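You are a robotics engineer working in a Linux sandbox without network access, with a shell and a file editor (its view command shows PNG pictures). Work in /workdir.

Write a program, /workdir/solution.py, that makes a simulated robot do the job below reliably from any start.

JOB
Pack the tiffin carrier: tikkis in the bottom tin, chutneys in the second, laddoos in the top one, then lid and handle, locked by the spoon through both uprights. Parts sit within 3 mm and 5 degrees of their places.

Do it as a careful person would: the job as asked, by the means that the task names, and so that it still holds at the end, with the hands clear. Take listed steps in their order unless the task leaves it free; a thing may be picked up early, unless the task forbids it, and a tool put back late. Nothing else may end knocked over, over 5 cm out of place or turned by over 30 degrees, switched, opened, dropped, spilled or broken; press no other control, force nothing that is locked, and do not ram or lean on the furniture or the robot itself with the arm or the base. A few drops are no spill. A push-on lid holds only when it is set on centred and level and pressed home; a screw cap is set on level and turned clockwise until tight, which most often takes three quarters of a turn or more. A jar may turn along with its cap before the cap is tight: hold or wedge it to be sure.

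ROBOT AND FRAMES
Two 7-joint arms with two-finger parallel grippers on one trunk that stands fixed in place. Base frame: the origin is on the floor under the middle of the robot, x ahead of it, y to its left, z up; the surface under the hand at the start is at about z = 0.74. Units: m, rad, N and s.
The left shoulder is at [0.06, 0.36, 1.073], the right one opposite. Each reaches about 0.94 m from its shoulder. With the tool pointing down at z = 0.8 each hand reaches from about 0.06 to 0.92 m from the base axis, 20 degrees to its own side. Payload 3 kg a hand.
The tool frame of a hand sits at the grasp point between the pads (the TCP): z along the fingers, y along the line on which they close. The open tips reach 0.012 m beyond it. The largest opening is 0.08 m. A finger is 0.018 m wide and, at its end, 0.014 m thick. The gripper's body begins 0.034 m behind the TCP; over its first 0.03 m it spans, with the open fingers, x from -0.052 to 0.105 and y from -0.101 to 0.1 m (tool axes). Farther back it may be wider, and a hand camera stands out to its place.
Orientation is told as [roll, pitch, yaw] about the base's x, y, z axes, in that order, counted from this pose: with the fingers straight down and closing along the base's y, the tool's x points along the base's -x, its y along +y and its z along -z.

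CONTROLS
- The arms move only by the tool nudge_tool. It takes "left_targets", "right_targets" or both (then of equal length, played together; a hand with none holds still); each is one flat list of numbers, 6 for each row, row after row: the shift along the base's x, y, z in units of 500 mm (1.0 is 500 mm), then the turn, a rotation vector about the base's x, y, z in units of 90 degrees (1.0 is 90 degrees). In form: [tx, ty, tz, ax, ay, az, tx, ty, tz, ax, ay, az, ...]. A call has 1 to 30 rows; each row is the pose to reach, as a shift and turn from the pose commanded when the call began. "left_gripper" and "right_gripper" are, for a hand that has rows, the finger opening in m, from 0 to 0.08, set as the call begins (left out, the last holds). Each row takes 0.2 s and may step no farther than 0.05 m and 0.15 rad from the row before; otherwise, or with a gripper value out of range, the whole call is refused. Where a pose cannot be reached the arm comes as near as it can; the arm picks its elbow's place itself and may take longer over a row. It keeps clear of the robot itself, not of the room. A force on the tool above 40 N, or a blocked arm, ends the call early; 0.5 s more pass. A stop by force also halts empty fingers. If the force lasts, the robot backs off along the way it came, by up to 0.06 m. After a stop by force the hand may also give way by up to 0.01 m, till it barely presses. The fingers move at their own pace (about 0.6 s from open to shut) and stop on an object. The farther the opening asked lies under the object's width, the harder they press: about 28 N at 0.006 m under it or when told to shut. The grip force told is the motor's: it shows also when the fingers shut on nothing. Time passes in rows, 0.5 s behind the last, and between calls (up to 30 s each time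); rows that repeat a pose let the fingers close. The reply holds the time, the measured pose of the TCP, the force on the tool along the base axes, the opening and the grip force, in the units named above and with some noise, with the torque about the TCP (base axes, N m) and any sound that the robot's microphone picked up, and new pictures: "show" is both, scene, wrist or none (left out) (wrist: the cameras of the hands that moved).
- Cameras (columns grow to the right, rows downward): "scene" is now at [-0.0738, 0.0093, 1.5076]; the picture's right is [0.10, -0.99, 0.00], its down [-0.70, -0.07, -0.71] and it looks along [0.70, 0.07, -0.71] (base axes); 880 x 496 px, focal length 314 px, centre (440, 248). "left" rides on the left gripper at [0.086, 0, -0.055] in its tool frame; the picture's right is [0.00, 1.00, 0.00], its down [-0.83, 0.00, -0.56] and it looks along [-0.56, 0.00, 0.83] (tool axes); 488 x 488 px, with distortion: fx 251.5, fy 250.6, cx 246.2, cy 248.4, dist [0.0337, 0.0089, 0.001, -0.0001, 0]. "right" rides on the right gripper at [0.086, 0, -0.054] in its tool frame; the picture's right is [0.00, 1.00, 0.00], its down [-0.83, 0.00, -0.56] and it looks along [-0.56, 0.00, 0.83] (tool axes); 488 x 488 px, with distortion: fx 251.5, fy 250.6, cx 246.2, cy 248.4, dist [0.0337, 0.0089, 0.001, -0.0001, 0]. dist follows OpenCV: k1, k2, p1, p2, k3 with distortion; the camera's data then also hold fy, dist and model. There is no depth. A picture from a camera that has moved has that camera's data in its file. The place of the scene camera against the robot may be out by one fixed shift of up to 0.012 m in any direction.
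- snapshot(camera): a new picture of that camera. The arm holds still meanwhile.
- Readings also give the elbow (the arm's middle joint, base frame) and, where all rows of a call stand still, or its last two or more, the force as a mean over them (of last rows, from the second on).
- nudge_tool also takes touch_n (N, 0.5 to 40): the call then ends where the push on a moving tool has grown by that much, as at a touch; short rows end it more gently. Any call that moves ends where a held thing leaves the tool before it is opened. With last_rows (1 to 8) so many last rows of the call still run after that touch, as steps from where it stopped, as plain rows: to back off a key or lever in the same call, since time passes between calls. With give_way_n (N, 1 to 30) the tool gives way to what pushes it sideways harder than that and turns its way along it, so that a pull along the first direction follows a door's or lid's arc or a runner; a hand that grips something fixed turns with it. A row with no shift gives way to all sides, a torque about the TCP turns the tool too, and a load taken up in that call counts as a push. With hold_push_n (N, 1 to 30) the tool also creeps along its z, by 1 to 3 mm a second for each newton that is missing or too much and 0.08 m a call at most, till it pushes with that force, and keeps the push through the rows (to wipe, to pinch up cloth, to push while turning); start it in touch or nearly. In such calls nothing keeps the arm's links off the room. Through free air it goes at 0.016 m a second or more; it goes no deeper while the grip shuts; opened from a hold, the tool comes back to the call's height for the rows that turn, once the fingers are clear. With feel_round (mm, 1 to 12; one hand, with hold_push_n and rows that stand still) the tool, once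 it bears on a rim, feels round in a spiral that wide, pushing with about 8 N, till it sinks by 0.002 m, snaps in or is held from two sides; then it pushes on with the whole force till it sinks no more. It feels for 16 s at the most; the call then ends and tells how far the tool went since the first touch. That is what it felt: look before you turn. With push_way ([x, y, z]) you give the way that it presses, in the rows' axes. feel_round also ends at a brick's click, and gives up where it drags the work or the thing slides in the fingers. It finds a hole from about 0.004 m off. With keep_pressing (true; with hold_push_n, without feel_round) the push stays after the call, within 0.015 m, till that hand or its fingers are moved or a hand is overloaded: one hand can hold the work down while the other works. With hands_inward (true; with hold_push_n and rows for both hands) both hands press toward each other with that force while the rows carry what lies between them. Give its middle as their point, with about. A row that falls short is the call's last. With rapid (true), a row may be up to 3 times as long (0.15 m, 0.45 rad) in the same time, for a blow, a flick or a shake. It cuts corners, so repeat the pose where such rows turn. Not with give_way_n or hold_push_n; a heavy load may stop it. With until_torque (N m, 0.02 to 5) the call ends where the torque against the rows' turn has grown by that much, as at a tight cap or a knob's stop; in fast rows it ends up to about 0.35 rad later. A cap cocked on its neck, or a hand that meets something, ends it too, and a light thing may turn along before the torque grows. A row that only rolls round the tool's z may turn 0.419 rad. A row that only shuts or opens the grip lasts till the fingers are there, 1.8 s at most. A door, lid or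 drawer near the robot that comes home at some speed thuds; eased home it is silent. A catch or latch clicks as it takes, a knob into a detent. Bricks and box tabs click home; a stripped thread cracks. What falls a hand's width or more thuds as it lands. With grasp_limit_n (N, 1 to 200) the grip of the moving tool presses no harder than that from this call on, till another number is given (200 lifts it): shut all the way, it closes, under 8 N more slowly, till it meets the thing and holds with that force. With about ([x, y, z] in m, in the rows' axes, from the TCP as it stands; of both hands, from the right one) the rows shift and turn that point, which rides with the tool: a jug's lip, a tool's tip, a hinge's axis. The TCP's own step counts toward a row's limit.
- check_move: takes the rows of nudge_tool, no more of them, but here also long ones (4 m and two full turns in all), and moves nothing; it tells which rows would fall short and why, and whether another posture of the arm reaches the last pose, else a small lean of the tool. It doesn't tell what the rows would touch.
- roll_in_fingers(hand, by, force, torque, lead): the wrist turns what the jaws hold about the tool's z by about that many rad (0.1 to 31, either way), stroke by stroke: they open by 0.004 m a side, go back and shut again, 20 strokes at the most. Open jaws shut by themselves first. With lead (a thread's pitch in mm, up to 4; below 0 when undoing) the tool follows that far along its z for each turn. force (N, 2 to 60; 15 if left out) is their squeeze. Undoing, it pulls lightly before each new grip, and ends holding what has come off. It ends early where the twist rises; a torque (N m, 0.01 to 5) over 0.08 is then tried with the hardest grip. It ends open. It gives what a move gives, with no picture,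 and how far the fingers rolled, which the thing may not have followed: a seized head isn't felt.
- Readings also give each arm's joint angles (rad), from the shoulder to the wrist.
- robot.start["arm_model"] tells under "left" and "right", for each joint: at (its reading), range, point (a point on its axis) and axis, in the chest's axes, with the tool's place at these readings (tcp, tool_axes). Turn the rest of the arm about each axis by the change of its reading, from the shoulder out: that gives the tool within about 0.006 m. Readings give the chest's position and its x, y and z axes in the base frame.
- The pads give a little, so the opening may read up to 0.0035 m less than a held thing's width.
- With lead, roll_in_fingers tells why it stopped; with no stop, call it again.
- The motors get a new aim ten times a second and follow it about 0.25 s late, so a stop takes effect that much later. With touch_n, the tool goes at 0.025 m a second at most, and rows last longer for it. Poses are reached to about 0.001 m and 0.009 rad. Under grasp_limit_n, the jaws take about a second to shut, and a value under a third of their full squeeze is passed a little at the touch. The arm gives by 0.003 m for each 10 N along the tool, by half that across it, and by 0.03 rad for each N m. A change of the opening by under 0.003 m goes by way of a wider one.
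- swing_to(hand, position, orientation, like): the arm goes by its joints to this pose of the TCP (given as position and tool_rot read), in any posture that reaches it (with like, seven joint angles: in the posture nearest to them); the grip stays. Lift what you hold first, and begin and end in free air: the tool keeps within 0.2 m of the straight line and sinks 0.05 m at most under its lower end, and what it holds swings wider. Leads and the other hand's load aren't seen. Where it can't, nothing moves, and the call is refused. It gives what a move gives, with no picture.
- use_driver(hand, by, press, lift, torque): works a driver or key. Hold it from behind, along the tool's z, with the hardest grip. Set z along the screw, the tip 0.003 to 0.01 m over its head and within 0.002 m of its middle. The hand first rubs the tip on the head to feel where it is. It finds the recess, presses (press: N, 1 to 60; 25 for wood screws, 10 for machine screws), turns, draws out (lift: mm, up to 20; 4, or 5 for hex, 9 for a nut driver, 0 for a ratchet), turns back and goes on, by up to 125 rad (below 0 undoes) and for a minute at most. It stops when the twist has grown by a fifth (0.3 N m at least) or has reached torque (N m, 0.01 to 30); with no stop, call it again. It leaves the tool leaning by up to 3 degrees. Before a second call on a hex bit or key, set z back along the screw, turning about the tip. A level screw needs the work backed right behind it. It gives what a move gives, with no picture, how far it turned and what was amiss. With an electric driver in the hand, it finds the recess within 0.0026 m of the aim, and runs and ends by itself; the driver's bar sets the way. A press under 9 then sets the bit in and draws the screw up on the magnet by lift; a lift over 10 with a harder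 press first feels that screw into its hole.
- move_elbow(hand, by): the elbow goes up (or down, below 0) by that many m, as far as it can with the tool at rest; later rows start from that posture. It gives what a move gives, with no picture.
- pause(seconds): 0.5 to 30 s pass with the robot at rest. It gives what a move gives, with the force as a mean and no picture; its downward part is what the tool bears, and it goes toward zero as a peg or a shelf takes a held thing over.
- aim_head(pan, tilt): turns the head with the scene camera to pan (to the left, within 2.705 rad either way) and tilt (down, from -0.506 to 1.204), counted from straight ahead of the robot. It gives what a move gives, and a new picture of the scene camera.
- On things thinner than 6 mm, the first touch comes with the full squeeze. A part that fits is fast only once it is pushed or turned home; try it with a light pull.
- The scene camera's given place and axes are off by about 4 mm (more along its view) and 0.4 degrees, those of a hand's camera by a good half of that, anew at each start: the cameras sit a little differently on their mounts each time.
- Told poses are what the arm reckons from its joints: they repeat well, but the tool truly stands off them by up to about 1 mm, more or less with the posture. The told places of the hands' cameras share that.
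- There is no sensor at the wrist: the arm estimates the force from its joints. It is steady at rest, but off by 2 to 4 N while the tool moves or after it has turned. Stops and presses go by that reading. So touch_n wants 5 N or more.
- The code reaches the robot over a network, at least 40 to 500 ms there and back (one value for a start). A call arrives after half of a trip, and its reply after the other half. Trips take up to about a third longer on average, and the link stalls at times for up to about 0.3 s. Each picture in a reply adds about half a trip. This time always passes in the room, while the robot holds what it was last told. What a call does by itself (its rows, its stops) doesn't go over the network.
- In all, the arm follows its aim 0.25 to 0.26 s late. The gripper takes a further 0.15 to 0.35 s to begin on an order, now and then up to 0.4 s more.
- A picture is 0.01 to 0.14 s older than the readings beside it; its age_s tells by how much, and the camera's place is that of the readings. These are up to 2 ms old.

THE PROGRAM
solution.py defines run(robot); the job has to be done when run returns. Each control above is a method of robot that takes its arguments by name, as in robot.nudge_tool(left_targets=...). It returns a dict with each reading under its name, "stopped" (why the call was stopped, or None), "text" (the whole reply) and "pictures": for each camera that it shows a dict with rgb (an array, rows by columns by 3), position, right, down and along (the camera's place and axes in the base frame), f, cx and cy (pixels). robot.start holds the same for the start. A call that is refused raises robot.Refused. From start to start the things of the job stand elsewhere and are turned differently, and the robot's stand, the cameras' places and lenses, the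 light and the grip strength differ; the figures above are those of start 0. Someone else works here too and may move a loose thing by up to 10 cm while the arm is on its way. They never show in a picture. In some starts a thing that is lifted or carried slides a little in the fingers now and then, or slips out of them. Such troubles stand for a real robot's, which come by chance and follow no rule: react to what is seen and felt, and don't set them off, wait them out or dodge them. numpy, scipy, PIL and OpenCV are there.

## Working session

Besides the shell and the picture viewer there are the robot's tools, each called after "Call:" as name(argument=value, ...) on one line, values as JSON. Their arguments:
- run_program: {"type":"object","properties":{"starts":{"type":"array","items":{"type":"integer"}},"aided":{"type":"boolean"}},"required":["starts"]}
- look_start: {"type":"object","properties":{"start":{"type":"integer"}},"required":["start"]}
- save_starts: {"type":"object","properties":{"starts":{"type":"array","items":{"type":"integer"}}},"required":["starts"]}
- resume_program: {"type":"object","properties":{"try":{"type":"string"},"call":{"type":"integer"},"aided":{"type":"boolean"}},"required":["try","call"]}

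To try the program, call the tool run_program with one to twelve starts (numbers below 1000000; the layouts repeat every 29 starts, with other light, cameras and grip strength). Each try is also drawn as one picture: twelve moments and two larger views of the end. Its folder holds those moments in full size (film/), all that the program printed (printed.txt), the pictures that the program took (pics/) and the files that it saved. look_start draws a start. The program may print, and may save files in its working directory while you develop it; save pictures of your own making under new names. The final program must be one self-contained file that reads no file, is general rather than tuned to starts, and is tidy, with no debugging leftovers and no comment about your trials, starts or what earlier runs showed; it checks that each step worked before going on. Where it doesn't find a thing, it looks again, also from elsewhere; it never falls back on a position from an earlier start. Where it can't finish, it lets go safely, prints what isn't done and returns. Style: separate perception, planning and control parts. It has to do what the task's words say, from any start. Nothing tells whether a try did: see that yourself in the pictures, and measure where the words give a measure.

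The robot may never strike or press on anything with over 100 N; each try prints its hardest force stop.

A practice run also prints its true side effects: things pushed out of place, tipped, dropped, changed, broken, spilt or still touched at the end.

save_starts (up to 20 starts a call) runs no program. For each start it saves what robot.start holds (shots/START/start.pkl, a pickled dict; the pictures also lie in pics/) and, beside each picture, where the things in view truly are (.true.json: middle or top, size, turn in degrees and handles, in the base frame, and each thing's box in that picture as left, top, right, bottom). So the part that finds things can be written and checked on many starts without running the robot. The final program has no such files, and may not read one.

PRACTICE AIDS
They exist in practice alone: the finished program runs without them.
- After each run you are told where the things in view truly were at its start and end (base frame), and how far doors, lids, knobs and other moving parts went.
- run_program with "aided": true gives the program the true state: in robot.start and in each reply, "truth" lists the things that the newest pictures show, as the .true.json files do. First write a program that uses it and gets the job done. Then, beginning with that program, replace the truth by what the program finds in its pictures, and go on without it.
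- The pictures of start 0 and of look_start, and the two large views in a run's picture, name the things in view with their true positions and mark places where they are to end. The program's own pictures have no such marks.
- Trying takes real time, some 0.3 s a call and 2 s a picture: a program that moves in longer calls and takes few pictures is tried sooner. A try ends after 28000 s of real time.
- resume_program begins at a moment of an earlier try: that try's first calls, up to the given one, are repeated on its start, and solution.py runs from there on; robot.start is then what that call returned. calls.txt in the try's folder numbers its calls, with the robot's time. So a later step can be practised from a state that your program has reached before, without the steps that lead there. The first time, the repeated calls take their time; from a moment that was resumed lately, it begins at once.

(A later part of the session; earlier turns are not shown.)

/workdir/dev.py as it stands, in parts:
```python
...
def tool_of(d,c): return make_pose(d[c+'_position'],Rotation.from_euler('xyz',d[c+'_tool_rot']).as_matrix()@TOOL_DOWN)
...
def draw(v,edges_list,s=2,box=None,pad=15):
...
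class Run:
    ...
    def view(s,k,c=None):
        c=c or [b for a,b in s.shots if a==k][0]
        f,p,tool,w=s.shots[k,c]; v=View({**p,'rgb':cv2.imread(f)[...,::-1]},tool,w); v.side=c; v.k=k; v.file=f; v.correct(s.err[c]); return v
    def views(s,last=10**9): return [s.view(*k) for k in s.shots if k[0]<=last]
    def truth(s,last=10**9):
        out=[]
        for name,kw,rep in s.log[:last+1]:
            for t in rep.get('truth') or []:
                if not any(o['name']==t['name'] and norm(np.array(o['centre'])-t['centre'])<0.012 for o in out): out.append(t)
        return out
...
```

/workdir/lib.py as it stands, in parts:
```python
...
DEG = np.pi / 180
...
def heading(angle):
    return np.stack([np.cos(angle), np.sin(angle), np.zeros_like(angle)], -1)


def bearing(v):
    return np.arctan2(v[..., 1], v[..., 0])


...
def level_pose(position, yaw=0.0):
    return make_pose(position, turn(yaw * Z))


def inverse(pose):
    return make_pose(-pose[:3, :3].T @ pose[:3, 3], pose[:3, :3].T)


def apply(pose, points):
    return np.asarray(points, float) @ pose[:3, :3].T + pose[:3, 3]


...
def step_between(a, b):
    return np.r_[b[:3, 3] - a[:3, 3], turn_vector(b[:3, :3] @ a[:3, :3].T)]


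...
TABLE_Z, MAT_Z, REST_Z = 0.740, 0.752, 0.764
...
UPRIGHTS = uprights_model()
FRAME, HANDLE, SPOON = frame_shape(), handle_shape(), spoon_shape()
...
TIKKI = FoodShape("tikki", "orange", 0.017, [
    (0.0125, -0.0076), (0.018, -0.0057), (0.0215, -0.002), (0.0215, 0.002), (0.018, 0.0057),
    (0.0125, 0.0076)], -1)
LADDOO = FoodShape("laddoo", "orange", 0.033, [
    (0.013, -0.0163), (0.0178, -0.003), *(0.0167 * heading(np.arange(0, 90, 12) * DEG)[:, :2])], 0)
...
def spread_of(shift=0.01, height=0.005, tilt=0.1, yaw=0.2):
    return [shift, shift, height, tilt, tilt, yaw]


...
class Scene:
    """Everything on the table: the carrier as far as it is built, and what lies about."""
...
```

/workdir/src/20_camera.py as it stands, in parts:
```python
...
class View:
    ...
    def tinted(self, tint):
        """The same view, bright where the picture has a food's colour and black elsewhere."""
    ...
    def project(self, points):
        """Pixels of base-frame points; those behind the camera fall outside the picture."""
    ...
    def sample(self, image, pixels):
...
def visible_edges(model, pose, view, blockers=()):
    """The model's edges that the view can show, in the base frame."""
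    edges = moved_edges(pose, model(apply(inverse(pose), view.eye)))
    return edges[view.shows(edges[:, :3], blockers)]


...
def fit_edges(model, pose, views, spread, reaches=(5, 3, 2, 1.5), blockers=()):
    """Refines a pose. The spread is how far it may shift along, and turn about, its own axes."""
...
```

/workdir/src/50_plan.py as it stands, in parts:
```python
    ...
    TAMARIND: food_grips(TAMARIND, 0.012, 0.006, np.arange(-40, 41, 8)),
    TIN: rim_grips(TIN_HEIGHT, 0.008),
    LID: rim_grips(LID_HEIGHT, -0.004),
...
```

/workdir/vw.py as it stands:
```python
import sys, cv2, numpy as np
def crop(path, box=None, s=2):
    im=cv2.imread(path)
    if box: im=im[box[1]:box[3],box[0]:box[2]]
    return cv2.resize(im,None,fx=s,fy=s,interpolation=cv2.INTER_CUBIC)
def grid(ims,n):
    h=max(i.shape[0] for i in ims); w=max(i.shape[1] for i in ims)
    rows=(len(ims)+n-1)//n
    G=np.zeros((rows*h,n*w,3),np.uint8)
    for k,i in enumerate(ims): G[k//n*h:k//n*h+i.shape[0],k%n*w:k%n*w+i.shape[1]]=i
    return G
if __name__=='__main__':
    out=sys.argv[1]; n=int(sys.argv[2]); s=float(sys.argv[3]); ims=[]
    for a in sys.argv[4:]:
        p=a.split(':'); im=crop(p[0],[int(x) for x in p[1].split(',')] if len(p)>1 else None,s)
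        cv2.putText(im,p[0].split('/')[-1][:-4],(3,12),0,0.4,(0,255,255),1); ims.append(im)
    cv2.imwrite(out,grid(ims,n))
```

```bash
cd /workdir && cat rec.py build.sh dev.py sh.py; ls runs; cat runs/007_start5/printed.txt | cut -c1-260 | head -40; sed -n 30,50p runs/007_start5/calls.txt | cut -c1-300
```

```text
# ---- development recorder
import pickle as _pickle
_run = run
class _Rec:
    def __init__(s, robot):
        s._r = robot; s.Refused = robot.Refused; s.start = robot.start; s.log = [("start", {}, s._strip(robot.start))]
    def _strip(s, rep):
        rep = dict(rep)
        rep["pictures"] = {c: {k: v for k, v in p.items() if k != "rgb"} for c, p in (rep.get("pictures") or {}).items()}
        return rep
    def __getattr__(s, name):
        f = getattr(s._r, name)
        def g(**kw):
            try:
                rep = f(**kw)
            except s._r.Refused as e:
                s.log.append((name, kw, {"refused": str(e)})); raise
            s.log.append((name, kw, s._strip(rep))); return rep
        return g
def run(robot):
    import builtins
    r = _Rec(robot)
    globals()["print"] = lambda *a, **k: builtins.print(f"[{len(r.log)-1}]", *a, **k)
    try:
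        _run(r)
    finally:
        _pickle.dump(r.log, open("log.pkl", "wb"))
        builtins.print(" " * 2200)
#!/bin/sh
cd /workdir; cat src/*.py > lib.py; python3 -c "import lib" && if [ -n "$1" ]; then cat lib.py "$@" > solution.py; fi
from lib import *
import lib, json, glob, pickle, os, time
from vw import grid
np.set_printoptions(precision=4,suppress=True,linewidth=160)
def pic(path):
    j=json.load(open(path[:-4]+'.json')); j['rgb']=cv2.imread(path)[...,::-1]; return j
def startd(s): return pickle.load(open(f'shots/{s}/start.pkl','rb'))
def tool_of(d,c): return make_pose(d[c+'_position'],Rotation.from_euler('xyz',d[c+'_tool_rot']).as_matrix()@TOOL_DOWN)
def oldview(name,opening=0.0799,cal=True):
    if not name.endswith('.png'):
        r,n=name.split('/'); name=glob.glob(f'runs/{r}_*/pics/{n}*.png')[0]
    side=name[:-4].split('_')[-1]; d=startd(1)
    mount=inverse(tool_of(d,side))@View(d['pictures'][side]).told
    v=View(pic(name),None,opening); v.tool=v.told@inverse(mount); v.side=side
    if cal: v.correct(pickle.load(open('delta1.pkl','rb'))[side])
    return v
def draw(v,edges_list,s=2,box=None,pad=15):
    im=cv2.resize(v.rgb[...,::-1],None,fx=s,fy=s,interpolation=cv2.INTER_CUBIC); allp=[]
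    for k,e in enumerate(edges_list):
        if len(e)==0: continue
        uv=v.project(e[:,:3]); allp.append(uv)
        for u in uv: cv2.circle(im,tuple(np.round(((u+0.5)*s-0.5)*4).astype(int)),3,[(0,0,255),(0,255,0),(255,0,255),(255,255,0),(0,255,255)][k%5],-1,cv2.LINE_AA,2)
    if box=='auto' and allp:
        p=np.vstack(allp); lo=np.clip(p.min(0)-pad,0,v.size-10); hi=np.clip(p.max(0)+pad,10,v.size); box=[*lo,*hi]
    if box is not None and box!='auto':
        b=(np.array(box)*s).astype(int); im=im[b[1]:b[3],b[0]:b[2]]
    return np.ascontiguousarray(im)

def rundir(r):
    if os.path.isdir(str(r)): return r
    n,s=str(r).split('/') if '/' in str(r) else (str(r),'*')
    return sorted(glob.glob(f'runs/{int(n):03d}_start{s}'))[0]
class Run:
    def __init__(s,r,cal=True,ncal=6):
        s.dir=rundir(r); s.log=pickle.load(open(s.dir+'/log.pkl','rb')); s.shots={}; rd={}
        files={c:sorted(glob.glob(f'{s.dir}/pics/*_{c}.png'),key=lambda p:int(os.path.basename(p).split('_')[0])) for c in('left','right','scene')}
        s.readings=[]; s.mount={}
        for k,(name,kw,rep) in enumerate(s.log):
            rd={**rd,**rep}; s.readings.append(rd)
            for c,p in (rep.get('pictures') or {}).items():
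                f=files[c].pop(0) if files[c] else None
                if c!='scene':
                    told=camera_pose(p)
                    if k==0: s.mount[c]=inverse(tool_of(rd,c))@told
                    s.shots[k,c]=(f,p,told@inverse(s.mount[c]),rd[c+'_width'])
        s.err={'left':np.zeros(6),'right':np.zeros(6)}
        if cal:
            f=s.dir+'/mount.pkl'
            if not os.path.exists(f): pickle.dump({c:calibrate_mount([s.view(*k) for k in s.shots if k[1]==c][:ncal]) for c in s.err},open(f,'wb'))
            s.err=pickle.load(open(f,'rb'))
    def view(s,k,c=None):
        c=c or [b for a,b in s.shots if a==k][0]
        f,p,tool,w=s.shots[k,c]; v=View({**p,'rgb':cv2.imread(f)[...,::-1]},tool,w); v.side=c; v.k=k; v.file=f; v.correct(s.err[c]); return v
    def views(s,last=10**9): return [s.view(*k) for k in s.shots if k[0]<=last]
    def truth(s,last=10**9):
        out=[]
        for name,kw,rep in s.log[:last+1]:
            for t in rep.get('truth') or []:
                if not any(o['name']==t['name'] and norm(np.array(o['centre'])-t['centre'])<0.012 for o in out): out.append(t)
        return out
SURVEYS=[0,2,5,10,11,13,17,18,21,25]
def ortho(v,z,x=(0.45,1.05),y=(-0.55,0.8),res=0.002,img=None):
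    gx,gy=np.meshgrid(np.arange(x[1],x[0],-res),np.arange(y[1],y[0],-res),indexing='ij')
    P=np.dstack([gx,gy,np.full(gx.shape,z)]); px=v.project(P)
    return v.sample(v.rgb if img is None else img,px), v.sample(v.free,px)>250
from dev import *
import sys
R=Run(sys.argv[1]); n=int(sys.argv[2]); sc=float(sys.argv[3]); ims=[]
ks=[]
for a in sys.argv[4:]:
    if '-' in a: lo,hi=map(int,a.split('-')); ks+=[(k,None) for k in R.shots if lo<=k[0]<=hi]
    else: p=a.split(':'); ks+=[(k,p[1] if len(p)>1 else None) for k in R.shots if k[0]==int(p[0])]
for k,b in ks:
    im=cv2.imread(R.shots[k][0])
    if b: b=list(map(int,b.split(','))); im=im[b[1]:b[3],b[0]:b[2]]
    im=cv2.resize(im,None,fx=sc,fy=sc,interpolation=cv2.INTER_CUBIC if sc>1 else cv2.INTER_AREA); cv2.putText(im,f'{k[0]} {k[1][0]}',(3,14),0,.5,(0,255,255),1); ims.append(im)
cv2.imwrite('v/a.png',grid(ims,n))
002_start1
004_start1
005_start1
006_start0
006_start10
006_start11
006_start13
006_start17
006_start18
006_start2
006_start21
006_start25
006_start5
007_start5
[15] scene [('frame', [0.792, 0.051, 0.74], 0), ('tin', [0.64, 0.479, 0.752], 0), ('tin', [0.638, 0.247, 0.752], 0), ('tin', [0.803, 0.259, 0.752], 0), ('lid', [0.824, 0.43, 0.752], 0), ('laddoo', [0.656, -0.331, 0.768], 0), ('laddoo', [0.663, -0.255, 0.768], 
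[16] take frame right cost 0.9 lean 15 raised 0.0 drop 0.0
[18] follow frame [ 0.1 -0.3  1.1 -5.1  5.1  2.4] 0.79 410
[22] width 0.003 36.4 [ 0.2 -0.5 -3.1]
[23] in hand frame [-0.5 -0.1  0.1  8.6  3.9  1.6] 0.69 350
[24] width 0.003 36.9 [ 0.3  1.5 -2.9]
[25] in hand frame [ 0.7  0.  -0.2  0.5 -5.   0.6] 0.74 351
[30] follow frame [-0.2  0.2  0.4 -0.  -0.  -6.8] 0.77 411
[31] take tin left cost 0.0 lean 0 raised 0.0 drop 0.0
[33] follow tin [0.3 0.1 0.1 2.1 5.8 0.1] 0.69 270
[39] width 0.0021 37.1 [ 0.   1.3 -1.5]
[40] in hand tin [ 0.9 -0.  -1.7 16.9  9.6  0.1] 0.65 97
[41] Trouble: the left arm was stopped: stopped in row 14 (left hand): the held thing left the tool; the commanded pose is now the measured one
                                                                                                                                                                                                                                                                    
30 73.2 s snapshot
31 78.6 s nudge_tool
32 81.9 s nudge_tool
33 82.1 s snapshot
34 84.1 s nudge_tool
35 86.2 s nudge_tool
36 87.3 s nudge_tool
37 88.5 s nudge_tool
38 89.8 s nudge_tool
39 91.6 s nudge_tool
40 91.9 s snapshot
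41 95.7 s nudge_tool
```

```bash
cd /workdir && python3 -c "
from dev import *
R=Run('7')
for k in range(34,42):
    n,kw,rep=R.log[k]
    print(k,n,{a:(b if 'targets' not in a else len(b)//6) for a,b in kw.items()},rep.get('stopped'),rep.get('left_position'),rep.get('left_tool_rot'),rep.get('left_width'),rep.get('left_finger_force'),rep.get('left_force'), rep.get('left_wrist_torque'))
n,kw,rep=R.log[41]
print((np.array(kw['left_targets']).reshape(-1,6)*np.repeat([.5,90],3)).round(3))
print(rep['text'][:1500])
"; ls runs/007_start5 runs/007_start5/film
```

```text
34 nudge_tool {'left_gripper': 0.0165, 'left_targets': 5} None [0.648, 0.4146, 0.8241] [0.005, 0.009, 0.105] 0.0159 0.0 [-1.4, -2.4, 1.3] [0.22, -0.27, 0.0]
35 nudge_tool {'touch_n': 9, 'left_targets': 3} None [0.6474, 0.4152, 0.7925] [0.005, 0.009, 0.107] 0.0159 0.0 [0.7, 1.1, -0.8] [-0.18, 0.06, 0.01]
36 nudge_tool {'left_targets': 2} None [0.6475, 0.4144, 0.7912] [-0.002, 0.002, 0.1] 0.0159 0.0 [0.0, 1.7, -0.2] [-0.17, -0.08, 0.09]
37 nudge_tool {'left_targets': 2} None [0.6474, 0.4159, 0.7923] [0.007, 0.002, 0.108] 0.0159 0.0 [-0.5, 0.8, -0.8] [-0.1, -0.06, 0.0]
38 nudge_tool {'grasp_limit_n': 200, 'left_gripper': 0, 'left_targets': 1} None [0.6475, 0.4156, 0.7922] [0.005, 0.002, 0.106] 0.0021 36.7 [0.7, 0.4, -0.8] [-0.1, 0.01, -0.02]
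39 nudge_tool {'left_targets': 5} None [0.6471, 0.4139, 0.8215] [0.003, 0.002, 0.108] 0.0021 37.1 [0.0, 1.3, -1.5] [-0.33, -0.02, 0.05]
40 snapshot {'camera': 'left'} None None None None None None None
41 nudge_tool {'left_targets': 18} stopped in row 14 (left hand): the held thing left the tool; the commanded pose is now the measured one [0.6424, 0.2118, 0.9194] [0.011, 0.005, -0.82] 0.0 28.5 [3.3, -0.9, -0.1] [0.03, 0.58, 0.2]
[[  0.      0.      0.007   0.      0.      0.   ]
 [  0.      0.      0.02    0.      0.      0.   ]
 [  0.      0.      0.034   0.      0.      0.   ]
 [  0.      0.      0.041   0.      0.      0.   ]
 [ -0.     -0.01    0.041   0.008  -0.034  -2.563]
 [ -0.001  -0.029   0.041   0.025  -0.101  -7.688]
 [ -0.001  -0.059   0.041   0.051  -0.201 -15.377]
 [ -0.002  -0.088   0.047   0.076  -0.302 -23.065]
 [ -0.003  -0.118   0.06    0.101  -0.402 -30.753]
 [ -0.003  -0.147   0.073   0.127  -0.503 -38.441]
 [ -0.004  -0.177   0.086   0.152  -0.603 -46.13 ]
 [ -0.005  -0.206   0.1     0.177  -0.704 -53.818]
 [ -0.005  -0.235   0.113   0.203  -0.804 -61.506]
 [ -0.006  -0.265   0.126   0.228  -0.905 -69.194]
 [ -0.007  -0.294   0.139   0.253  -1.005 -76.883]
 [ -0.007  -0.314   0.145   0.27   -1.073 -82.008]
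 [ -0.008  -0.324   0.145   0.279  -1.106 -84.571]
 [ -0.008  -0.324   0.145   0.279  -1.106 -84.571]]
clock: 95.7
left_position: [0.6424, 0.2118, 0.9194]
left_tool_rot: [0.011, 0.005, -0.82]
left_force: [3.3, -0.9, -0.1]
left_wrist_torque: [0.03, 0.58, 0.2]
left_width: 0.0
left_finger_force: 28.5
left_joint angles: [0.183, 0.347, 0.07, 2.019, -0.047, 0.775, -0.538]
left_elbow: [0.2412, 0.321, 1.342]
right_position: [0.4997, -0.5201, 1.0794]
right_tool_rot: [0.003, -0.002, -0.004]
right_force: [-0.4, -0.8, -0.1]
right_wrist_torque: [0.1, -0.1, -0.06]
right_width: 0.0801
right_finger_force: 0.1
right_joint angles: [0.009, -0.26, -0.337, 2.318, -0.094, 1.07, -0.271]
right_elbow: [0.0542, -0.3869, 1.3978]
left joints allow a turn about the tool's z of: [3.665, -2.793]
chest position: [-0.0004, -0.0011, 1.0729]
chest axes: [[1.0, -0.0002, 0.0002], [0.0002, 1.0, 0.0008], [-0.0002, -0.0008, 1.0]]
head pan, tilt: [0.201, 0.827]
stopped in row 14 (left hand): the held thing left the tool; the commanded pose is now the measured one
runs/007_start5:
calls.txt
film
film.png
log.pkl
mount.pkl
pics
printed.txt
solution.py

runs/007_start5/film:
00_0s.png
01_5s.png
02_12s.png
03_50s.png
04_55s.png
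05_60s.png
06_71s.png
07_79s.png
08_84s.png
09_90s.png
10_96s.png
11_96s.png
```

```bash
cd /workdir && sed -i 's/TIN: rim_grips(TIN_HEIGHT, 0.008)/TIN: rim_grips(TIN_HEIGHT, 0.013)/' src/50_plan.py && ./build.sh rec.py
```

```text
(no output)
```

Call:
run_program(starts=[1,0], aided=true)

```text
start 1: the program ran to its end; ended at 145 s after 64 calls; force stops 0; side effects: tiffin frame is still touched; tiffin tin2 is still touched; tiffin tikki3 is still touched; picture: runs/008_start1/film.png
truly, at the start (base frame, m): tiffin frame middle [0.627, 0.173, 0.824], turned -86.0 degrees; tiffin tin middle [0.626, 0.357, 0.776], turned -92.0 degrees; tiffin tin middle [0.622, 0.608, 0.774], turned -79.0 degrees; tiffin tin middle [0.791, 0.352, 0.776], turned -92.0 degrees; shallow tiffin lid middle [0.853, 0.55, 0.761], turned -145.0 degrees; fried tikki middle [0.557, -0.014, 0.757], turned 164.0 degrees; laddoo middle [0.657, -0.014, 0.768], turned 97.0 degrees; fried tikki middle [0.604, -0.087, 0.76], turned -39.0 degrees; laddoo middle [0.675, -0.108, 0.768], turned 166.0 degrees; fried tikki middle [0.604, -0.163, 0.76], turned 11.0 degrees; laddoo middle [0.677, -0.162, 0.768], turned -89.0 degrees; fried tikki middle [0.605, -0.239, 0.76], turned 61.0 degrees; laddoo middle [0.678, -0.238, 0.768], turned -89.0 degrees; mint chutney middle [0.768, -0.013, 0.768], turned -96.0 degrees; tamarind chutney middle [0.879, 0.122, 0.756], turned 137.0 degrees; carrying handle middle [0.759, -0.168, 0.787], turned -89.0 degrees
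truly, at the end (base frame, m): tiffin frame middle [0.602, 0.139, 0.824], turned -99.0 degrees; tiffin tin middle [0.626, 0.357, 0.776], turned -92.0 degrees; tiffin tin middle [0.622, 0.608, 0.774], turned -79.0 degrees; tiffin tin middle [0.602, 0.138, 0.767], turned -169.0 degrees; shallow tiffin lid middle [0.853, 0.55, 0.761], turned -145.0 degrees; fried tikki middle [0.557, -0.014, 0.757], turned 164.0 degrees; laddoo middle [0.657, -0.014, 0.768], turned 97.0 degrees; fried tikki middle [0.604, -0.087, 0.76], turned -39.0 degrees; laddoo middle [0.675, -0.108, 0.768], turned 166.0 degrees; fried tikki middle [0.604, -0.163, 0.76], turned 11.0 degrees; laddoo middle [0.677, -0.162, 0.768], turned -89.0 degrees; fried tikki middle [0.64, 0.163, 0.799], turned 81.0 degrees; laddoo middle [0.678, -0.238, 0.768], turned -89.0 degrees; mint chutney middle [0.768, -0.013, 0.768], turned -96.0 degrees; tamarind chutney middle [0.879, 0.122, 0.756], turned 137.0 degrees; carrying handle middle [0.759, -0.168, 0.787], turned -89.0 degrees
d; the commanded pose now lies on the row's line, as far along as the tool got [ 3.   3.2 -1.1]
[64] Trouble: the right arm was stopped: stopped in row 3 (right hand): the force on the tool changed by as much as was asked; the commanded pose now lies on the row's line, as far along as the tool got

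start 0: the program ran to its end; ended at 81 s after 32 calls; force stops 0; side effects: none; picture: runs/008_start0/film.png
truly, at the start (base frame, m): tiffin frame middle [0.842, 0.015, 0.824], turned -8.0 degrees; tiffin tin middle [0.632, 0.208, 0.776], turned -90.0 degrees; tiffin tin middle [0.624, 0.426, 0.776], turned 149.0 degrees; tiffin tin middle [0.797, 0.208, 0.776], turned -90.0 degrees; shallow tiffin lid middle [0.838, 0.402, 0.761], turned 169.0 degrees; fried tikki middle [0.585, -0.031, 0.748], turned 8.0 degrees; laddoo middle [0.645, -0.052, 0.756], turned 9.0 degrees; fried tikki middle [0.589, -0.213, 0.76], turned -132.0 degrees; laddoo middle [0.66, -0.252, 0.768], turned -83.0 degrees; fried tikki middle [0.596, -0.337, 0.76], turned 17.0 degrees; laddoo middle [0.669, -0.328, 0.768], turned -83.0 degrees; fried tikki middle [0.605, -0.412, 0.76], turned 67.0 degrees; laddoo middle [0.667, -0.386, 0.768], turned 32.0 degrees; mint chutney middle [0.757, -0.131, 0.768], turned -138.0 degrees; tamarind chutney middle [0.844, -0.157, 0.768], turned -77.0 degrees; carrying handle middle [0.751, -0.325, 0.787], turned -83.0 degrees
truly, at the end (base frame, m): tiffin frame middle [0.715, 0.052, 0.824], turned -90.0 degrees; tiffin tin middle [0.632, 0.208, 0.776], turned -90.0 degrees; tiffin tin middle [0.624, 0.426, 0.776], turned 149.0 degrees; tiffin tin middle [0.797, 0.208, 0.776], turned -90.0 degrees; shallow tiffin lid middle [0.838, 0.402, 0.761], turned 169.0 degrees; fried tikki middle [0.585, -0.031, 0.748], turned 8.0 degrees; laddoo middle [0.645, -0.052, 0.756], turned 9.0 degrees; fried tikki middle [0.589, -0.213, 0.76], turned -132.0 degrees; mint chutney middle [0.757, -0.131, 0.768], turned -138.0 degrees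; tamarind chutney middle [0.844, -0.157, 0.768], turned -77.0 degrees; tin board middle [0.715, 0.29, 0.746], turned -90.0 degrees
th 0.003 27.4 [ 1.5  2.3 -2.5]
[25] in hand frame [ 2.5  0.  -5.2 -7.1 11.4 -0.3] 0.58 226
[26] width 0.003 27.7 [ 0.3 -0.9 -0.3]
[27] in hand frame [  3.2  -0.   -1.    0.5 -23.8  -1.2] 0.69 225
[32] follow frame [ 2.   0.1  0.   0.  -0.  20.6] 0.22 254
[32] Trouble: the frame is not where it was
```

```bash
cd /workdir; cat > pr.sh <<'E'
#!/bin/sh
# pr.sh run/start [from] [to]
n=$(printf %03d ${1%/*}); s=${1#*/}; [ "$s" = "$1" ] && s='*'
for f in /workdir/runs/${n}_start$s/printed.txt; do echo "== $f"; awk -F'[][]' -v a=${2:-0} -v b=${3:-99999} '$2>=a && $2<=b && $2!=""' $f | grep -v '\] scene' | cut -c1-${W:-170}; done
E
chmod +x pr.sh; ./pr.sh 8
```

```text
== /workdir/runs/008_start0/printed.txt
[16] take frame right cost 1.6 lean 30 raised 0.0 drop 0.0
[18] follow frame [ -1.3   2.6   0.  -19.8   2.4 -38.5] 0.71 270
[24] width 0.003 27.4 [ 1.5  2.3 -2.5]
[25] in hand frame [ 2.5  0.  -5.2 -7.1 11.4 -0.3] 0.58 226
[26] width 0.003 27.7 [ 0.3 -0.9 -0.3]
[27] in hand frame [  3.2  -0.   -1.    0.5 -23.8  -1.2] 0.69 225
[32] follow frame [ 2.   0.1  0.   0.  -0.  20.6] 0.22 254
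[32] Trouble: the frame is not where it was
== /workdir/runs/008_start1/printed.txt
[16] take frame right cost 0.1 lean 0 raised 0.0 drop 0.0
[18] follow frame [  0.   -0.6   1.6  -3.8   1.5 -16.6] 0.89 416
[22] width 0.0029 41.8 [ 0.9  1.  -3.8]
[23] in hand frame [-1.8 -0.  -0.4  8.9  3.6  3.2] 0.83 358
[24] width 0.0029 41.8 [-0.3  1.9 -4. ]
[25] in hand frame [ 0.6 -0.   0.1  0.6 -2.7  1.9] 0.84 358
[30] follow frame [-0.5 -0.2  0.3 -0.  -0.  -7.1] 0.84 418
[31] take tin left cost 0.0 lean 0 raised 0.0 drop 0.0
[33] follow tin [ 0.1  0.2 -0.2 -0.6  3.4 -0. ] 0.67 266
[37] width 0.0029 42.4 [-0.2 -1.3 -3.3]
[38] in hand tin [-0.4 -0.1  0.  14.8 -5.9 -0.1] 0.61 73
[40] width 0.0029 42.3 [ 0.5 -2.1 -0.9]
[40] in hand tin [-0.1 -0.1  0.3 -3.4  1.6  0. ] 0.59 73
[40] follow frame [-0.4 -0.6  0.2 -0.  -0.  16.4] 0.67 417
[44] width 0.0029 42.1 [-0.2  1.4  0.1]
[45] in hand tin [ 0.1 -0.2 -0.  -2.1  1.9  0. ] 0.71 75
[48] short 0.0008214776408014492 [ 0.5  0.  -1.2] [ 0.5 -0.4 -0.5 -1.   2.1  6.8]
[52] follow tin [-0.2 -0.4  0.3  4.8  6.6  0.7] 0.63 325
[52] follow frame [ 0.1 -0.1  0.   0.   0.   7.6] 0.71 157
[52] seated? 0 [ 0.  -0.4 -0.4] 0.5
[53] take tikki right cost 9.3 lean 14 raised 0.001670042285695672 drop 0.011321881785988808
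[55] follow tikki [ 3.2  1.4  0.  -0.2 -0.3 -0. ] 0.5 42
[59] width 0.0425 6.0 [-0.5 -1.3 -0.8]
[60] in hand tikki [ 8.  -0.1 -1.8 -0.  -0.   0. ] 0.48 26
[62] width 0.0425 6.2 [-1.3 -1.8  0.1]
[62] in hand tikki [ 8.  -0.  -8.5 -0.  -0.1 -0. ] 0.64 24
[62] follow frame [  1.5   1.7  -0.   -0.    0.  -18.5] 0.63 125
[62] follow tin [-0.2 -1.6  0.7 -0.6 -0.4 -1. ] 0.83 233
[64] feel 32.0 stopped in row 3 (right hand): the force on the tool changed by as much as was asked; the commanded pose now lies on the row's line, as far along as the to
[64] Trouble: the right arm was stopped: stopped in row 3 (right hand): the force on the tool changed by as much as was asked; the commanded pose now lies on the row's li
```

```bash
cd /workdir && python3 sh.py 8/1 3 1 55 60 62 && cp v/a.png v/b.png && python3 sh.py 8/0 3 1 18 25 32 && python3 -c "
import cv2,numpy as np
cv2.imwrite('v/a.png',np.vstack([cv2.imread('v/b.png'),cv2.imread('v/a.png')]))"
```

```text
(no output)
```

View /workdir/v/a.png

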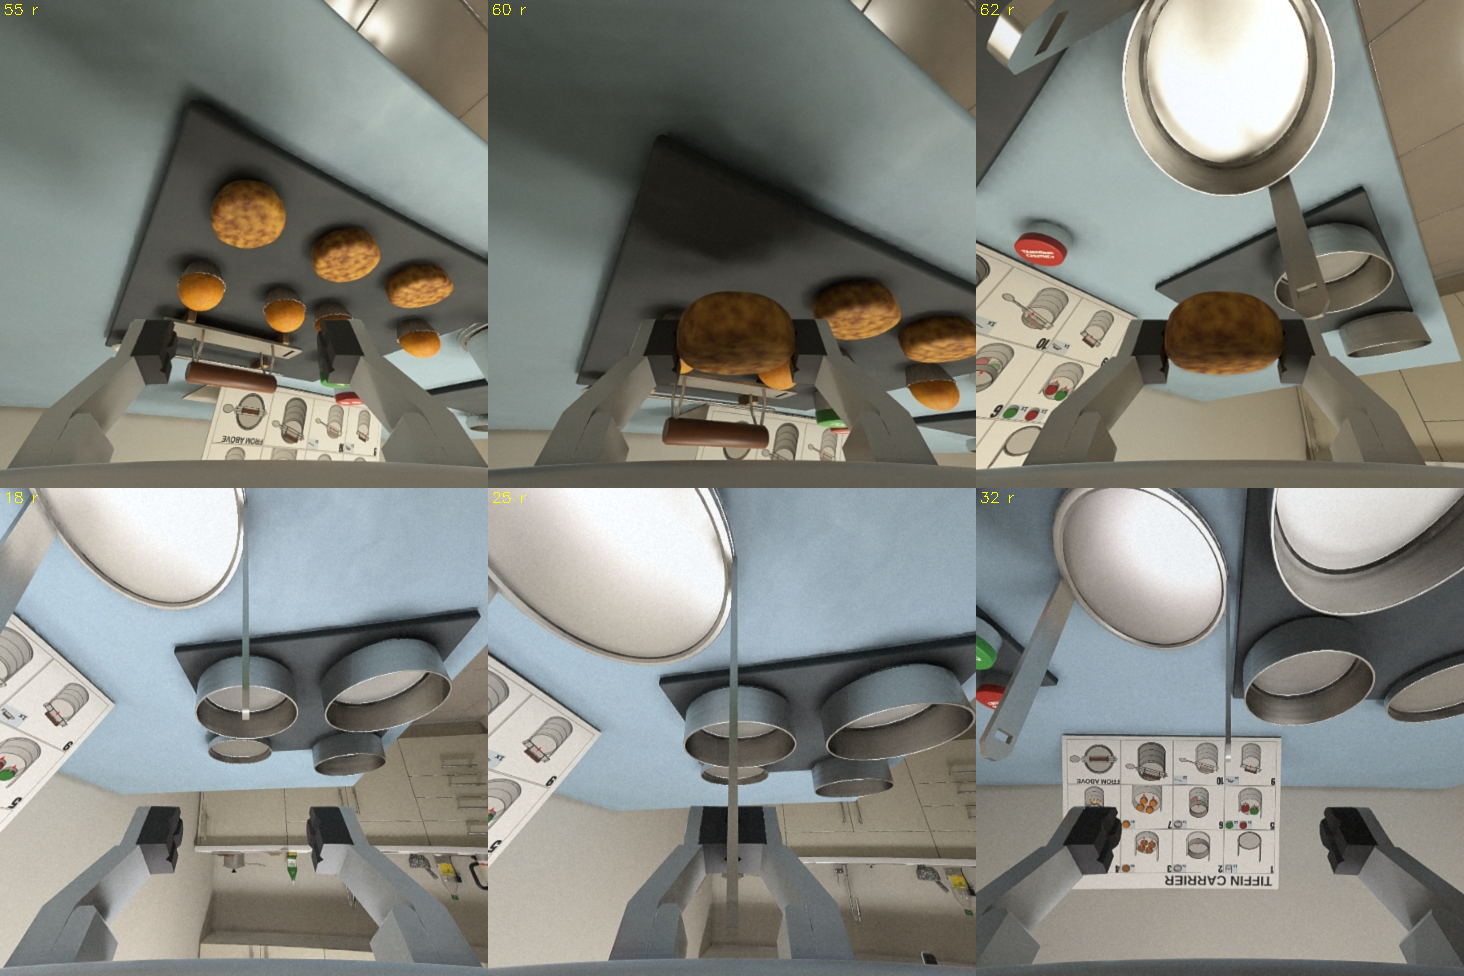

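```bash
cd /workdir && cat > t13.py <<'E'
from dev import *
R=Run('8/1'); ims=[]
v=R.view(55); t=[t for t in R.log[55][2]['truth'] if 'tikki' in t['name'] and t['centre'][1]<-0.22][0]; print(t)
p=level_pose(t['centre'])
ims.append(draw(v,[visible_edges(TIKKI.edges,p,v)],4,(190,155,310,275)))
tv=v.tinted('orange'); ims.append(draw(tv,[visible_edges(TIKKI.edges,p,v)],4,(190,155,310,275)))
tool=tool_of(R.readings[58],'right'); ih=inverse(tool)@p; print(ih)
for k in (60,62):
    v=R.view(k); tv=v.tinted('orange')
    tr=[t for t in R.log[k][2]['truth'] if 'tikki' in t['name'] and t['centre'][2]>0.775]
    print(k,[apply(inverse(v.tool),t['centre']) for t in tr])
    e=visible_edges(TIKKI.edges,v.tool@ih,v)
    if k==60: ims.append(draw(v,[e],4,(188,275,308,395)))
    ims.append(draw(tv,[e],4,(188,275,308,395)))
R=Run('8/0'); v=R.view(32); t=[t for t in R.log[32][2]['truth'] if 'frame' in t['name']][0]; print(t)
p=level_pose((*t['centre'][:2],TABLE_Z),t['turn']*DEG if 'turn' in t else 90*DEG)
ims.append(draw(v,[visible_edges(FRAME.edges,p,v)],1.6,(0,0,300,300)))
cv2.imwrite('v/a.png',grid(ims,3))
for k in range(26,32): print(k,R.readings[k]['right_position'],R.readings[k]['right_tool_rot'],R.log[k][2].get('stopped'))
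E
python3 t13.py
```

```text
{'name': 'fried tikki', 'centre': [0.605, -0.239, 0.76], 'size': [0.043, 0.042, 0.017], 'yaw': 61.0, 'tilt': 0, 'foot_top_z': [0.752, 0.769]}
[[-0.8437 -0.4808 -0.2387  0.0053]
 [-0.4958  0.8685  0.0029  0.0007]
 [ 0.2059  0.1208 -0.9711  0.0059]
 [ 0.      0.      0.      1.    ]]
60 [array([0.0046, 0.0001, 0.0049])]
62 [array([0.0049, 0.0014, 0.0052])]
{'name': 'tiffin frame', 'centre': [0.715, 0.052, 0.824], 'size': [0.142, 0.142, 0.168], 'yaw': -90.0, 'tilt': 0, 'foot_top_z': [0.74, 0.908]}
26 [0.667, 0.1182, 0.9083] [-0.012, -0.538, 0.005] None
27 [0.667, 0.1182, 0.9083] [-0.012, -0.538, 0.005] None
28 [0.6704, 0.1183, 0.8867] [-0.007, -0.509, 0.005] None
29 [0.6704, 0.1184, 0.8868] [-0.007, -0.508, 0.003] None
30 [0.6697, 0.1176, 0.9576] [-0.007, -0.508, 0.003] None
31 [0.6697, 0.1177, 0.9575] [-0.007, -0.508, 0.003] None
```

View /workdir/v/a.png

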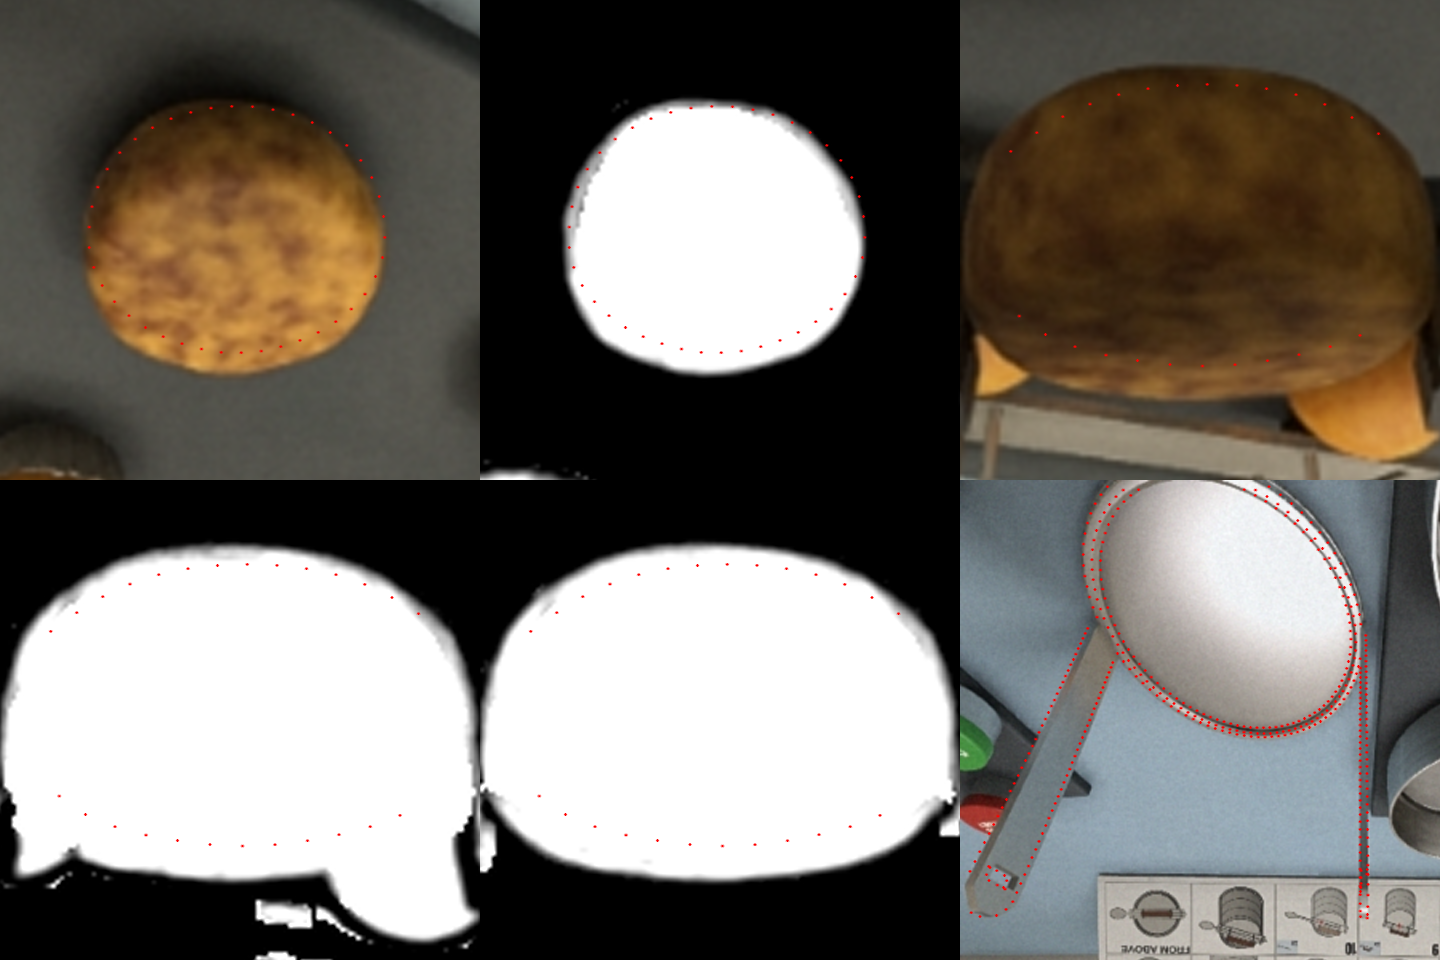

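```bash
cd /workdir && cat > t13.py <<'E'
from dev import *
for r in ('8/0','6/0','8/1','7','6/5'):
    R=Run(r); print(r,{k:(v*1e3).round(1) for k,v in R.err.items()})
print(pickle.load(open('delta1.pkl','rb')))
for r in ('8/0','8/1','7'):
    print([t['size'] for t in Run(r).truth(15) if 'tikki' in t['name']])
R=Run('8/1'); ims=[]
for k in (55,60):
  v=R.view(k)
  for t in R.log[k][2]['truth']:
    if 'tikki' in t['name'] and t['tilt']==0 and t['centre'][2]<0.77 or 'laddoo' in t['name'] and k==55:
        sh=TIKKI if 'tikki' in t['name'] else LADDOO
        p=level_pose((*t['centre'][:2],0.752+sh.height/2)); c=v.project(p[:3,3]).astype(int)
        if 45<c.min() and c.max()<443: ims.append(draw(v,[visible_edges(sh.edges,p,v)],3.5,(*(c-45),*(c+45))))
cv2.imwrite('v/a.png',grid(ims,5))
E
python3 t13.py
```

```text
8/0 {'left': array([-0.7,  2.2, -0.8, -1.6, -1.5,  2.8]), 'right': array([ 0.9,  2.2,  4.2, -1.8,  3. , -2.7])}
6/0 {'left': array([-0.6,  2.2, -0.8, -1.6, -2.6,  3.4]), 'right': array([ 0.9,  2.1,  4.2, -2.3,  2.8, -2.5])}
8/1 {'left': array([ 0.3,  0.8,  3. , -0.1,  4.2,  2.3]), 'right': array([-1. ,  0. , -1.1,  2.8,  1.9,  1.7])}
7 {'left': array([-1.4, -1. ,  5. , -2.7,  3.5, -1.5]), 'right': array([ 1.1, -1.8,  1.7, -2.6,  0.4, -0.2])}
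6/5 {'left': array([-1.1, -0.9,  5. , -1.5,  1.1, -0.2]), 'right': array([ 1.1, -1.9,  1.8, -3.3,  0.2,  0.1])}
{'left': array([ 0.0001,  0.0006,  0.003 , -0.0018,  0.0069,  0.0038]), 'right': array([-0.0012, -0.0001, -0.0011,  0.0018,  0.0029,  0.0016])}
[[0.043, 0.042, 0.017], [0.043, 0.042, 0.017], [0.043, 0.042, 0.017], [0.043, 0.042, 0.017]]
[[0.043, 0.042, 0.017], [0.043, 0.042, 0.017], [0.043, 0.042, 0.017], [0.043, 0.042, 0.017]]
[[0.043, 0.042, 0.017], [0.043, 0.042, 0.017], [0.043, 0.042, 0.017], [0.043, 0.042, 0.017]]
```

View /workdir/v/a.png

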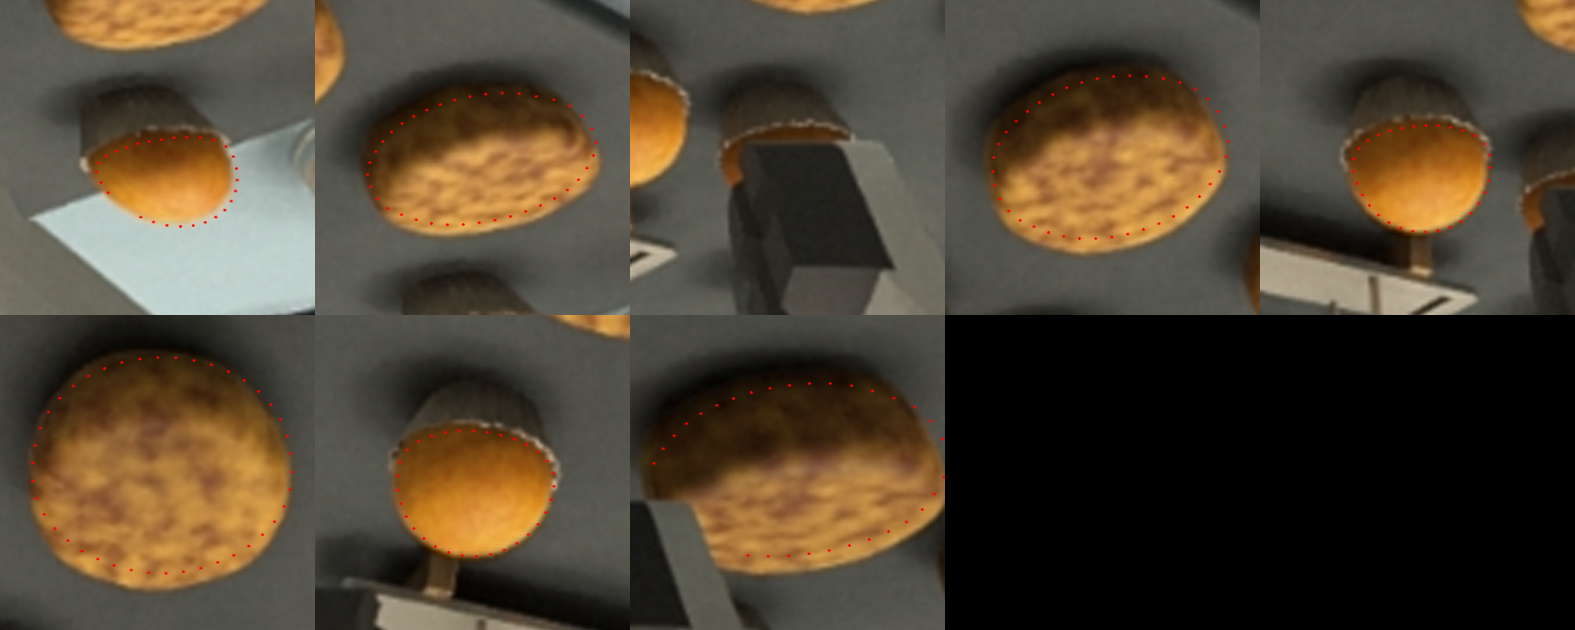

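```bash
cd /workdir && cat > t13.py <<'E'
from dev import *
R=Run('8/0'); ims=[]
S=Scene(R.views(15)[2:]); pickle.dump([(t.shape.name,t.pose) for t in S.things],open('s80.pkl','wb'))
for k in (18,32):
    v=R.view(k); print(v.picture['age_s'],v.dist,v.focal,v.centre)
    t=[t for t in R.log[k][2]['truth'] if 'frame' in t['name']][0]
    S.frame.pose=level_pose((*t['centre'][:2],TABLE_Z),t['yaw']*DEG)
    ims.append(draw(v,[visible_edges(t.shape.edges,t.pose,v) for t in S.things],2.2,(0,0,440,340)))
cv2.imwrite('v/a.png',grid(ims,2))
E
python3 t13.py
```

```text
0.017 [ 0.0337  0.0089  0.001  -0.0001  0.    ] [251.5 250.6] [246.2 248.4]
0.047 [ 0.0337  0.0089  0.001  -0.0001  0.    ] [251.5 250.6] [246.2 248.4]
```

View /workdir/v/a.png

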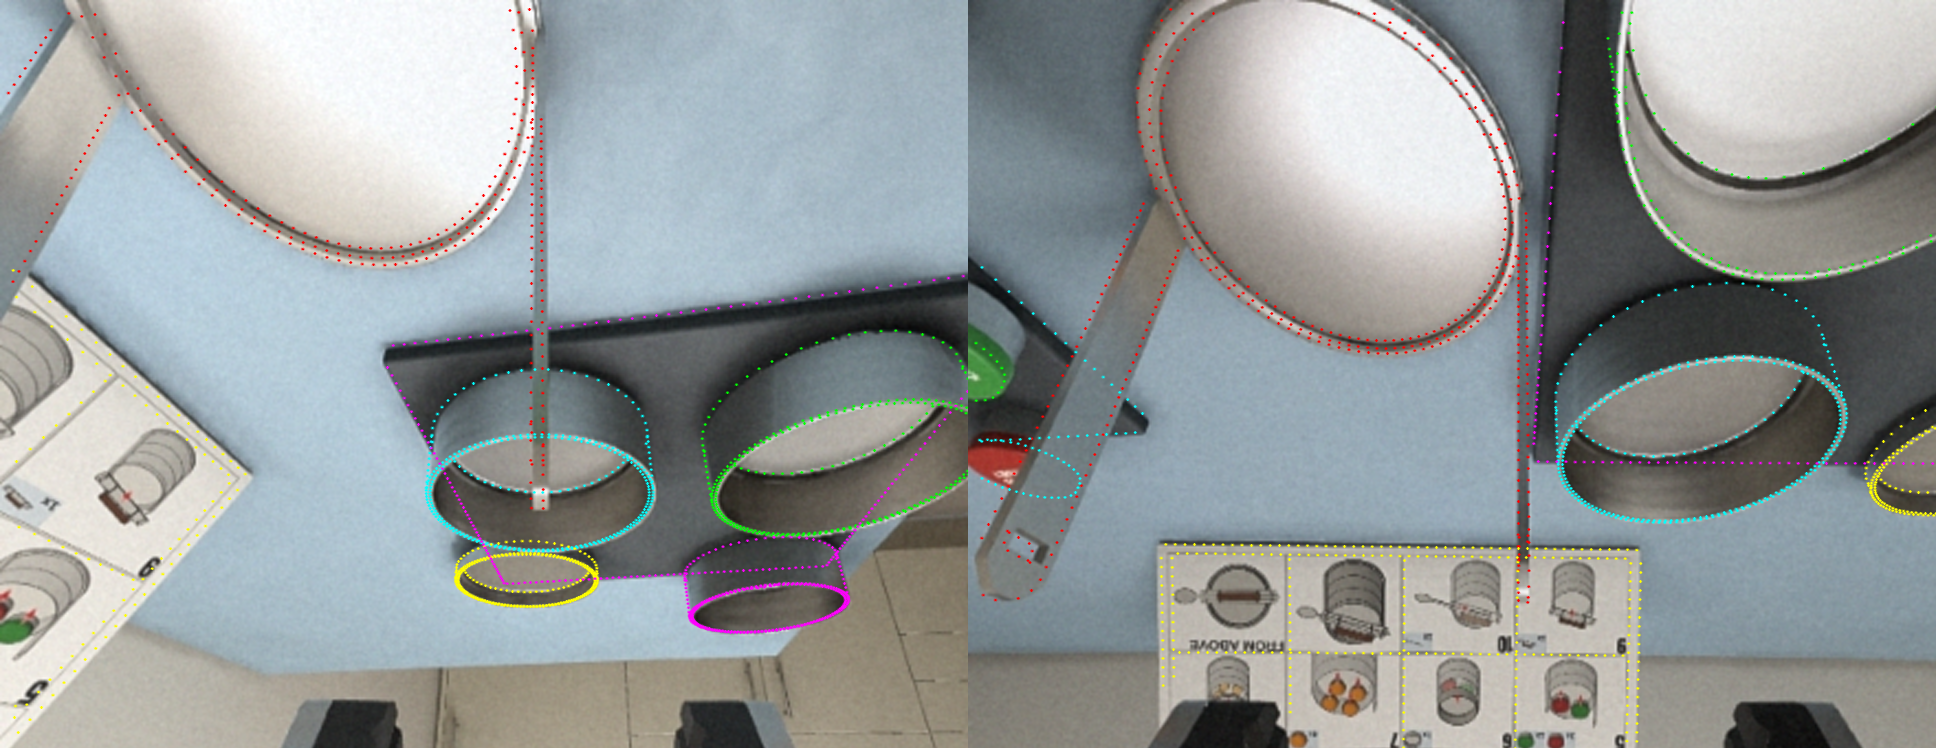

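```bash
cd /workdir && cat > t13.py <<'E'
from dev import *
ims=[]
for r,k in (('8/0',18),('8/0',32),('8/1',18),('7',30)):
    R=Run(r); v=R.view(k)
    t=[t for t in R.log[k][2]['truth'] if 'frame' in t['name']][0]
    p=level_pose((*t['centre'][:2],TABLE_Z),t['yaw']*DEG); print(t['size'])
    f=fit_edges(UPRIGHTS,p,[v],spread_of(0.001,0.001,0.01,0.02)); print(r,k,(step_between(p,f.pose)*1e3).round(1),f.support)
    f2=fit_edges(FRAME.edges,p,[v],spread_of(0.001,0.001,0.01,0.02)); print(r,k,(step_between(p,f2.pose)*1e3).round(1),f2.support)
    a,rr=np.meshgrid(np.linspace(-np.pi,np.pi,1400)+bearing(apply(inverse(f2.pose),v.eye)),np.arange(0.078,0.056,-0.0001))
    P=apply(f2.pose,heading(a)*rr[...,None]+0.0055*Z)
    im=v.sample(v.rgb,v.project(P))[...,::-1].copy()
    for q in (0.060,0.065,0.070,0.075): im[round((0.078-q)/1e-4),::12]=(0,0,255)
    ims.append(im)
cv2.imwrite('v/a.png',np.vstack(ims))
E
python3 t13.py
```

```text
[0.142, 0.142, 0.168]
8/0 18 [-1.4 -1.   0.1  3.6  1.4 34.9] 0.802244727916363
8/0 18 [-1.4 -0.   1.7  7.4  2.6 25. ] 0.7973796447005338
[0.142, 0.142, 0.168]
8/0 32 [-1.9  0.1 -0.5  1.4 -3.5 50.5] 0.8015646252834551
8/0 32 [ 0.9  0.4  0.   6.5  4.2 -3.9] 0.6817323005378401
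[0.142, 0.142, 0.168]
8/1 18 [ -0.   -1.   -0.2  -4.8   7.4 -17.6] 0.8321661828816648
8/1 18 [  0.1  -1.    2.1  -5.1   4.2 -17.7] 0.8997601504874003
[0.142, 0.142, 0.168]
7 30 [ -0.   -1.1   0.1  -2.6   0.9 -18.4] 0.7288865722498388
7 30 [ 0.9 -1.2  1.5 -3.9  0.8 -8.3] 0.826871309547864
```

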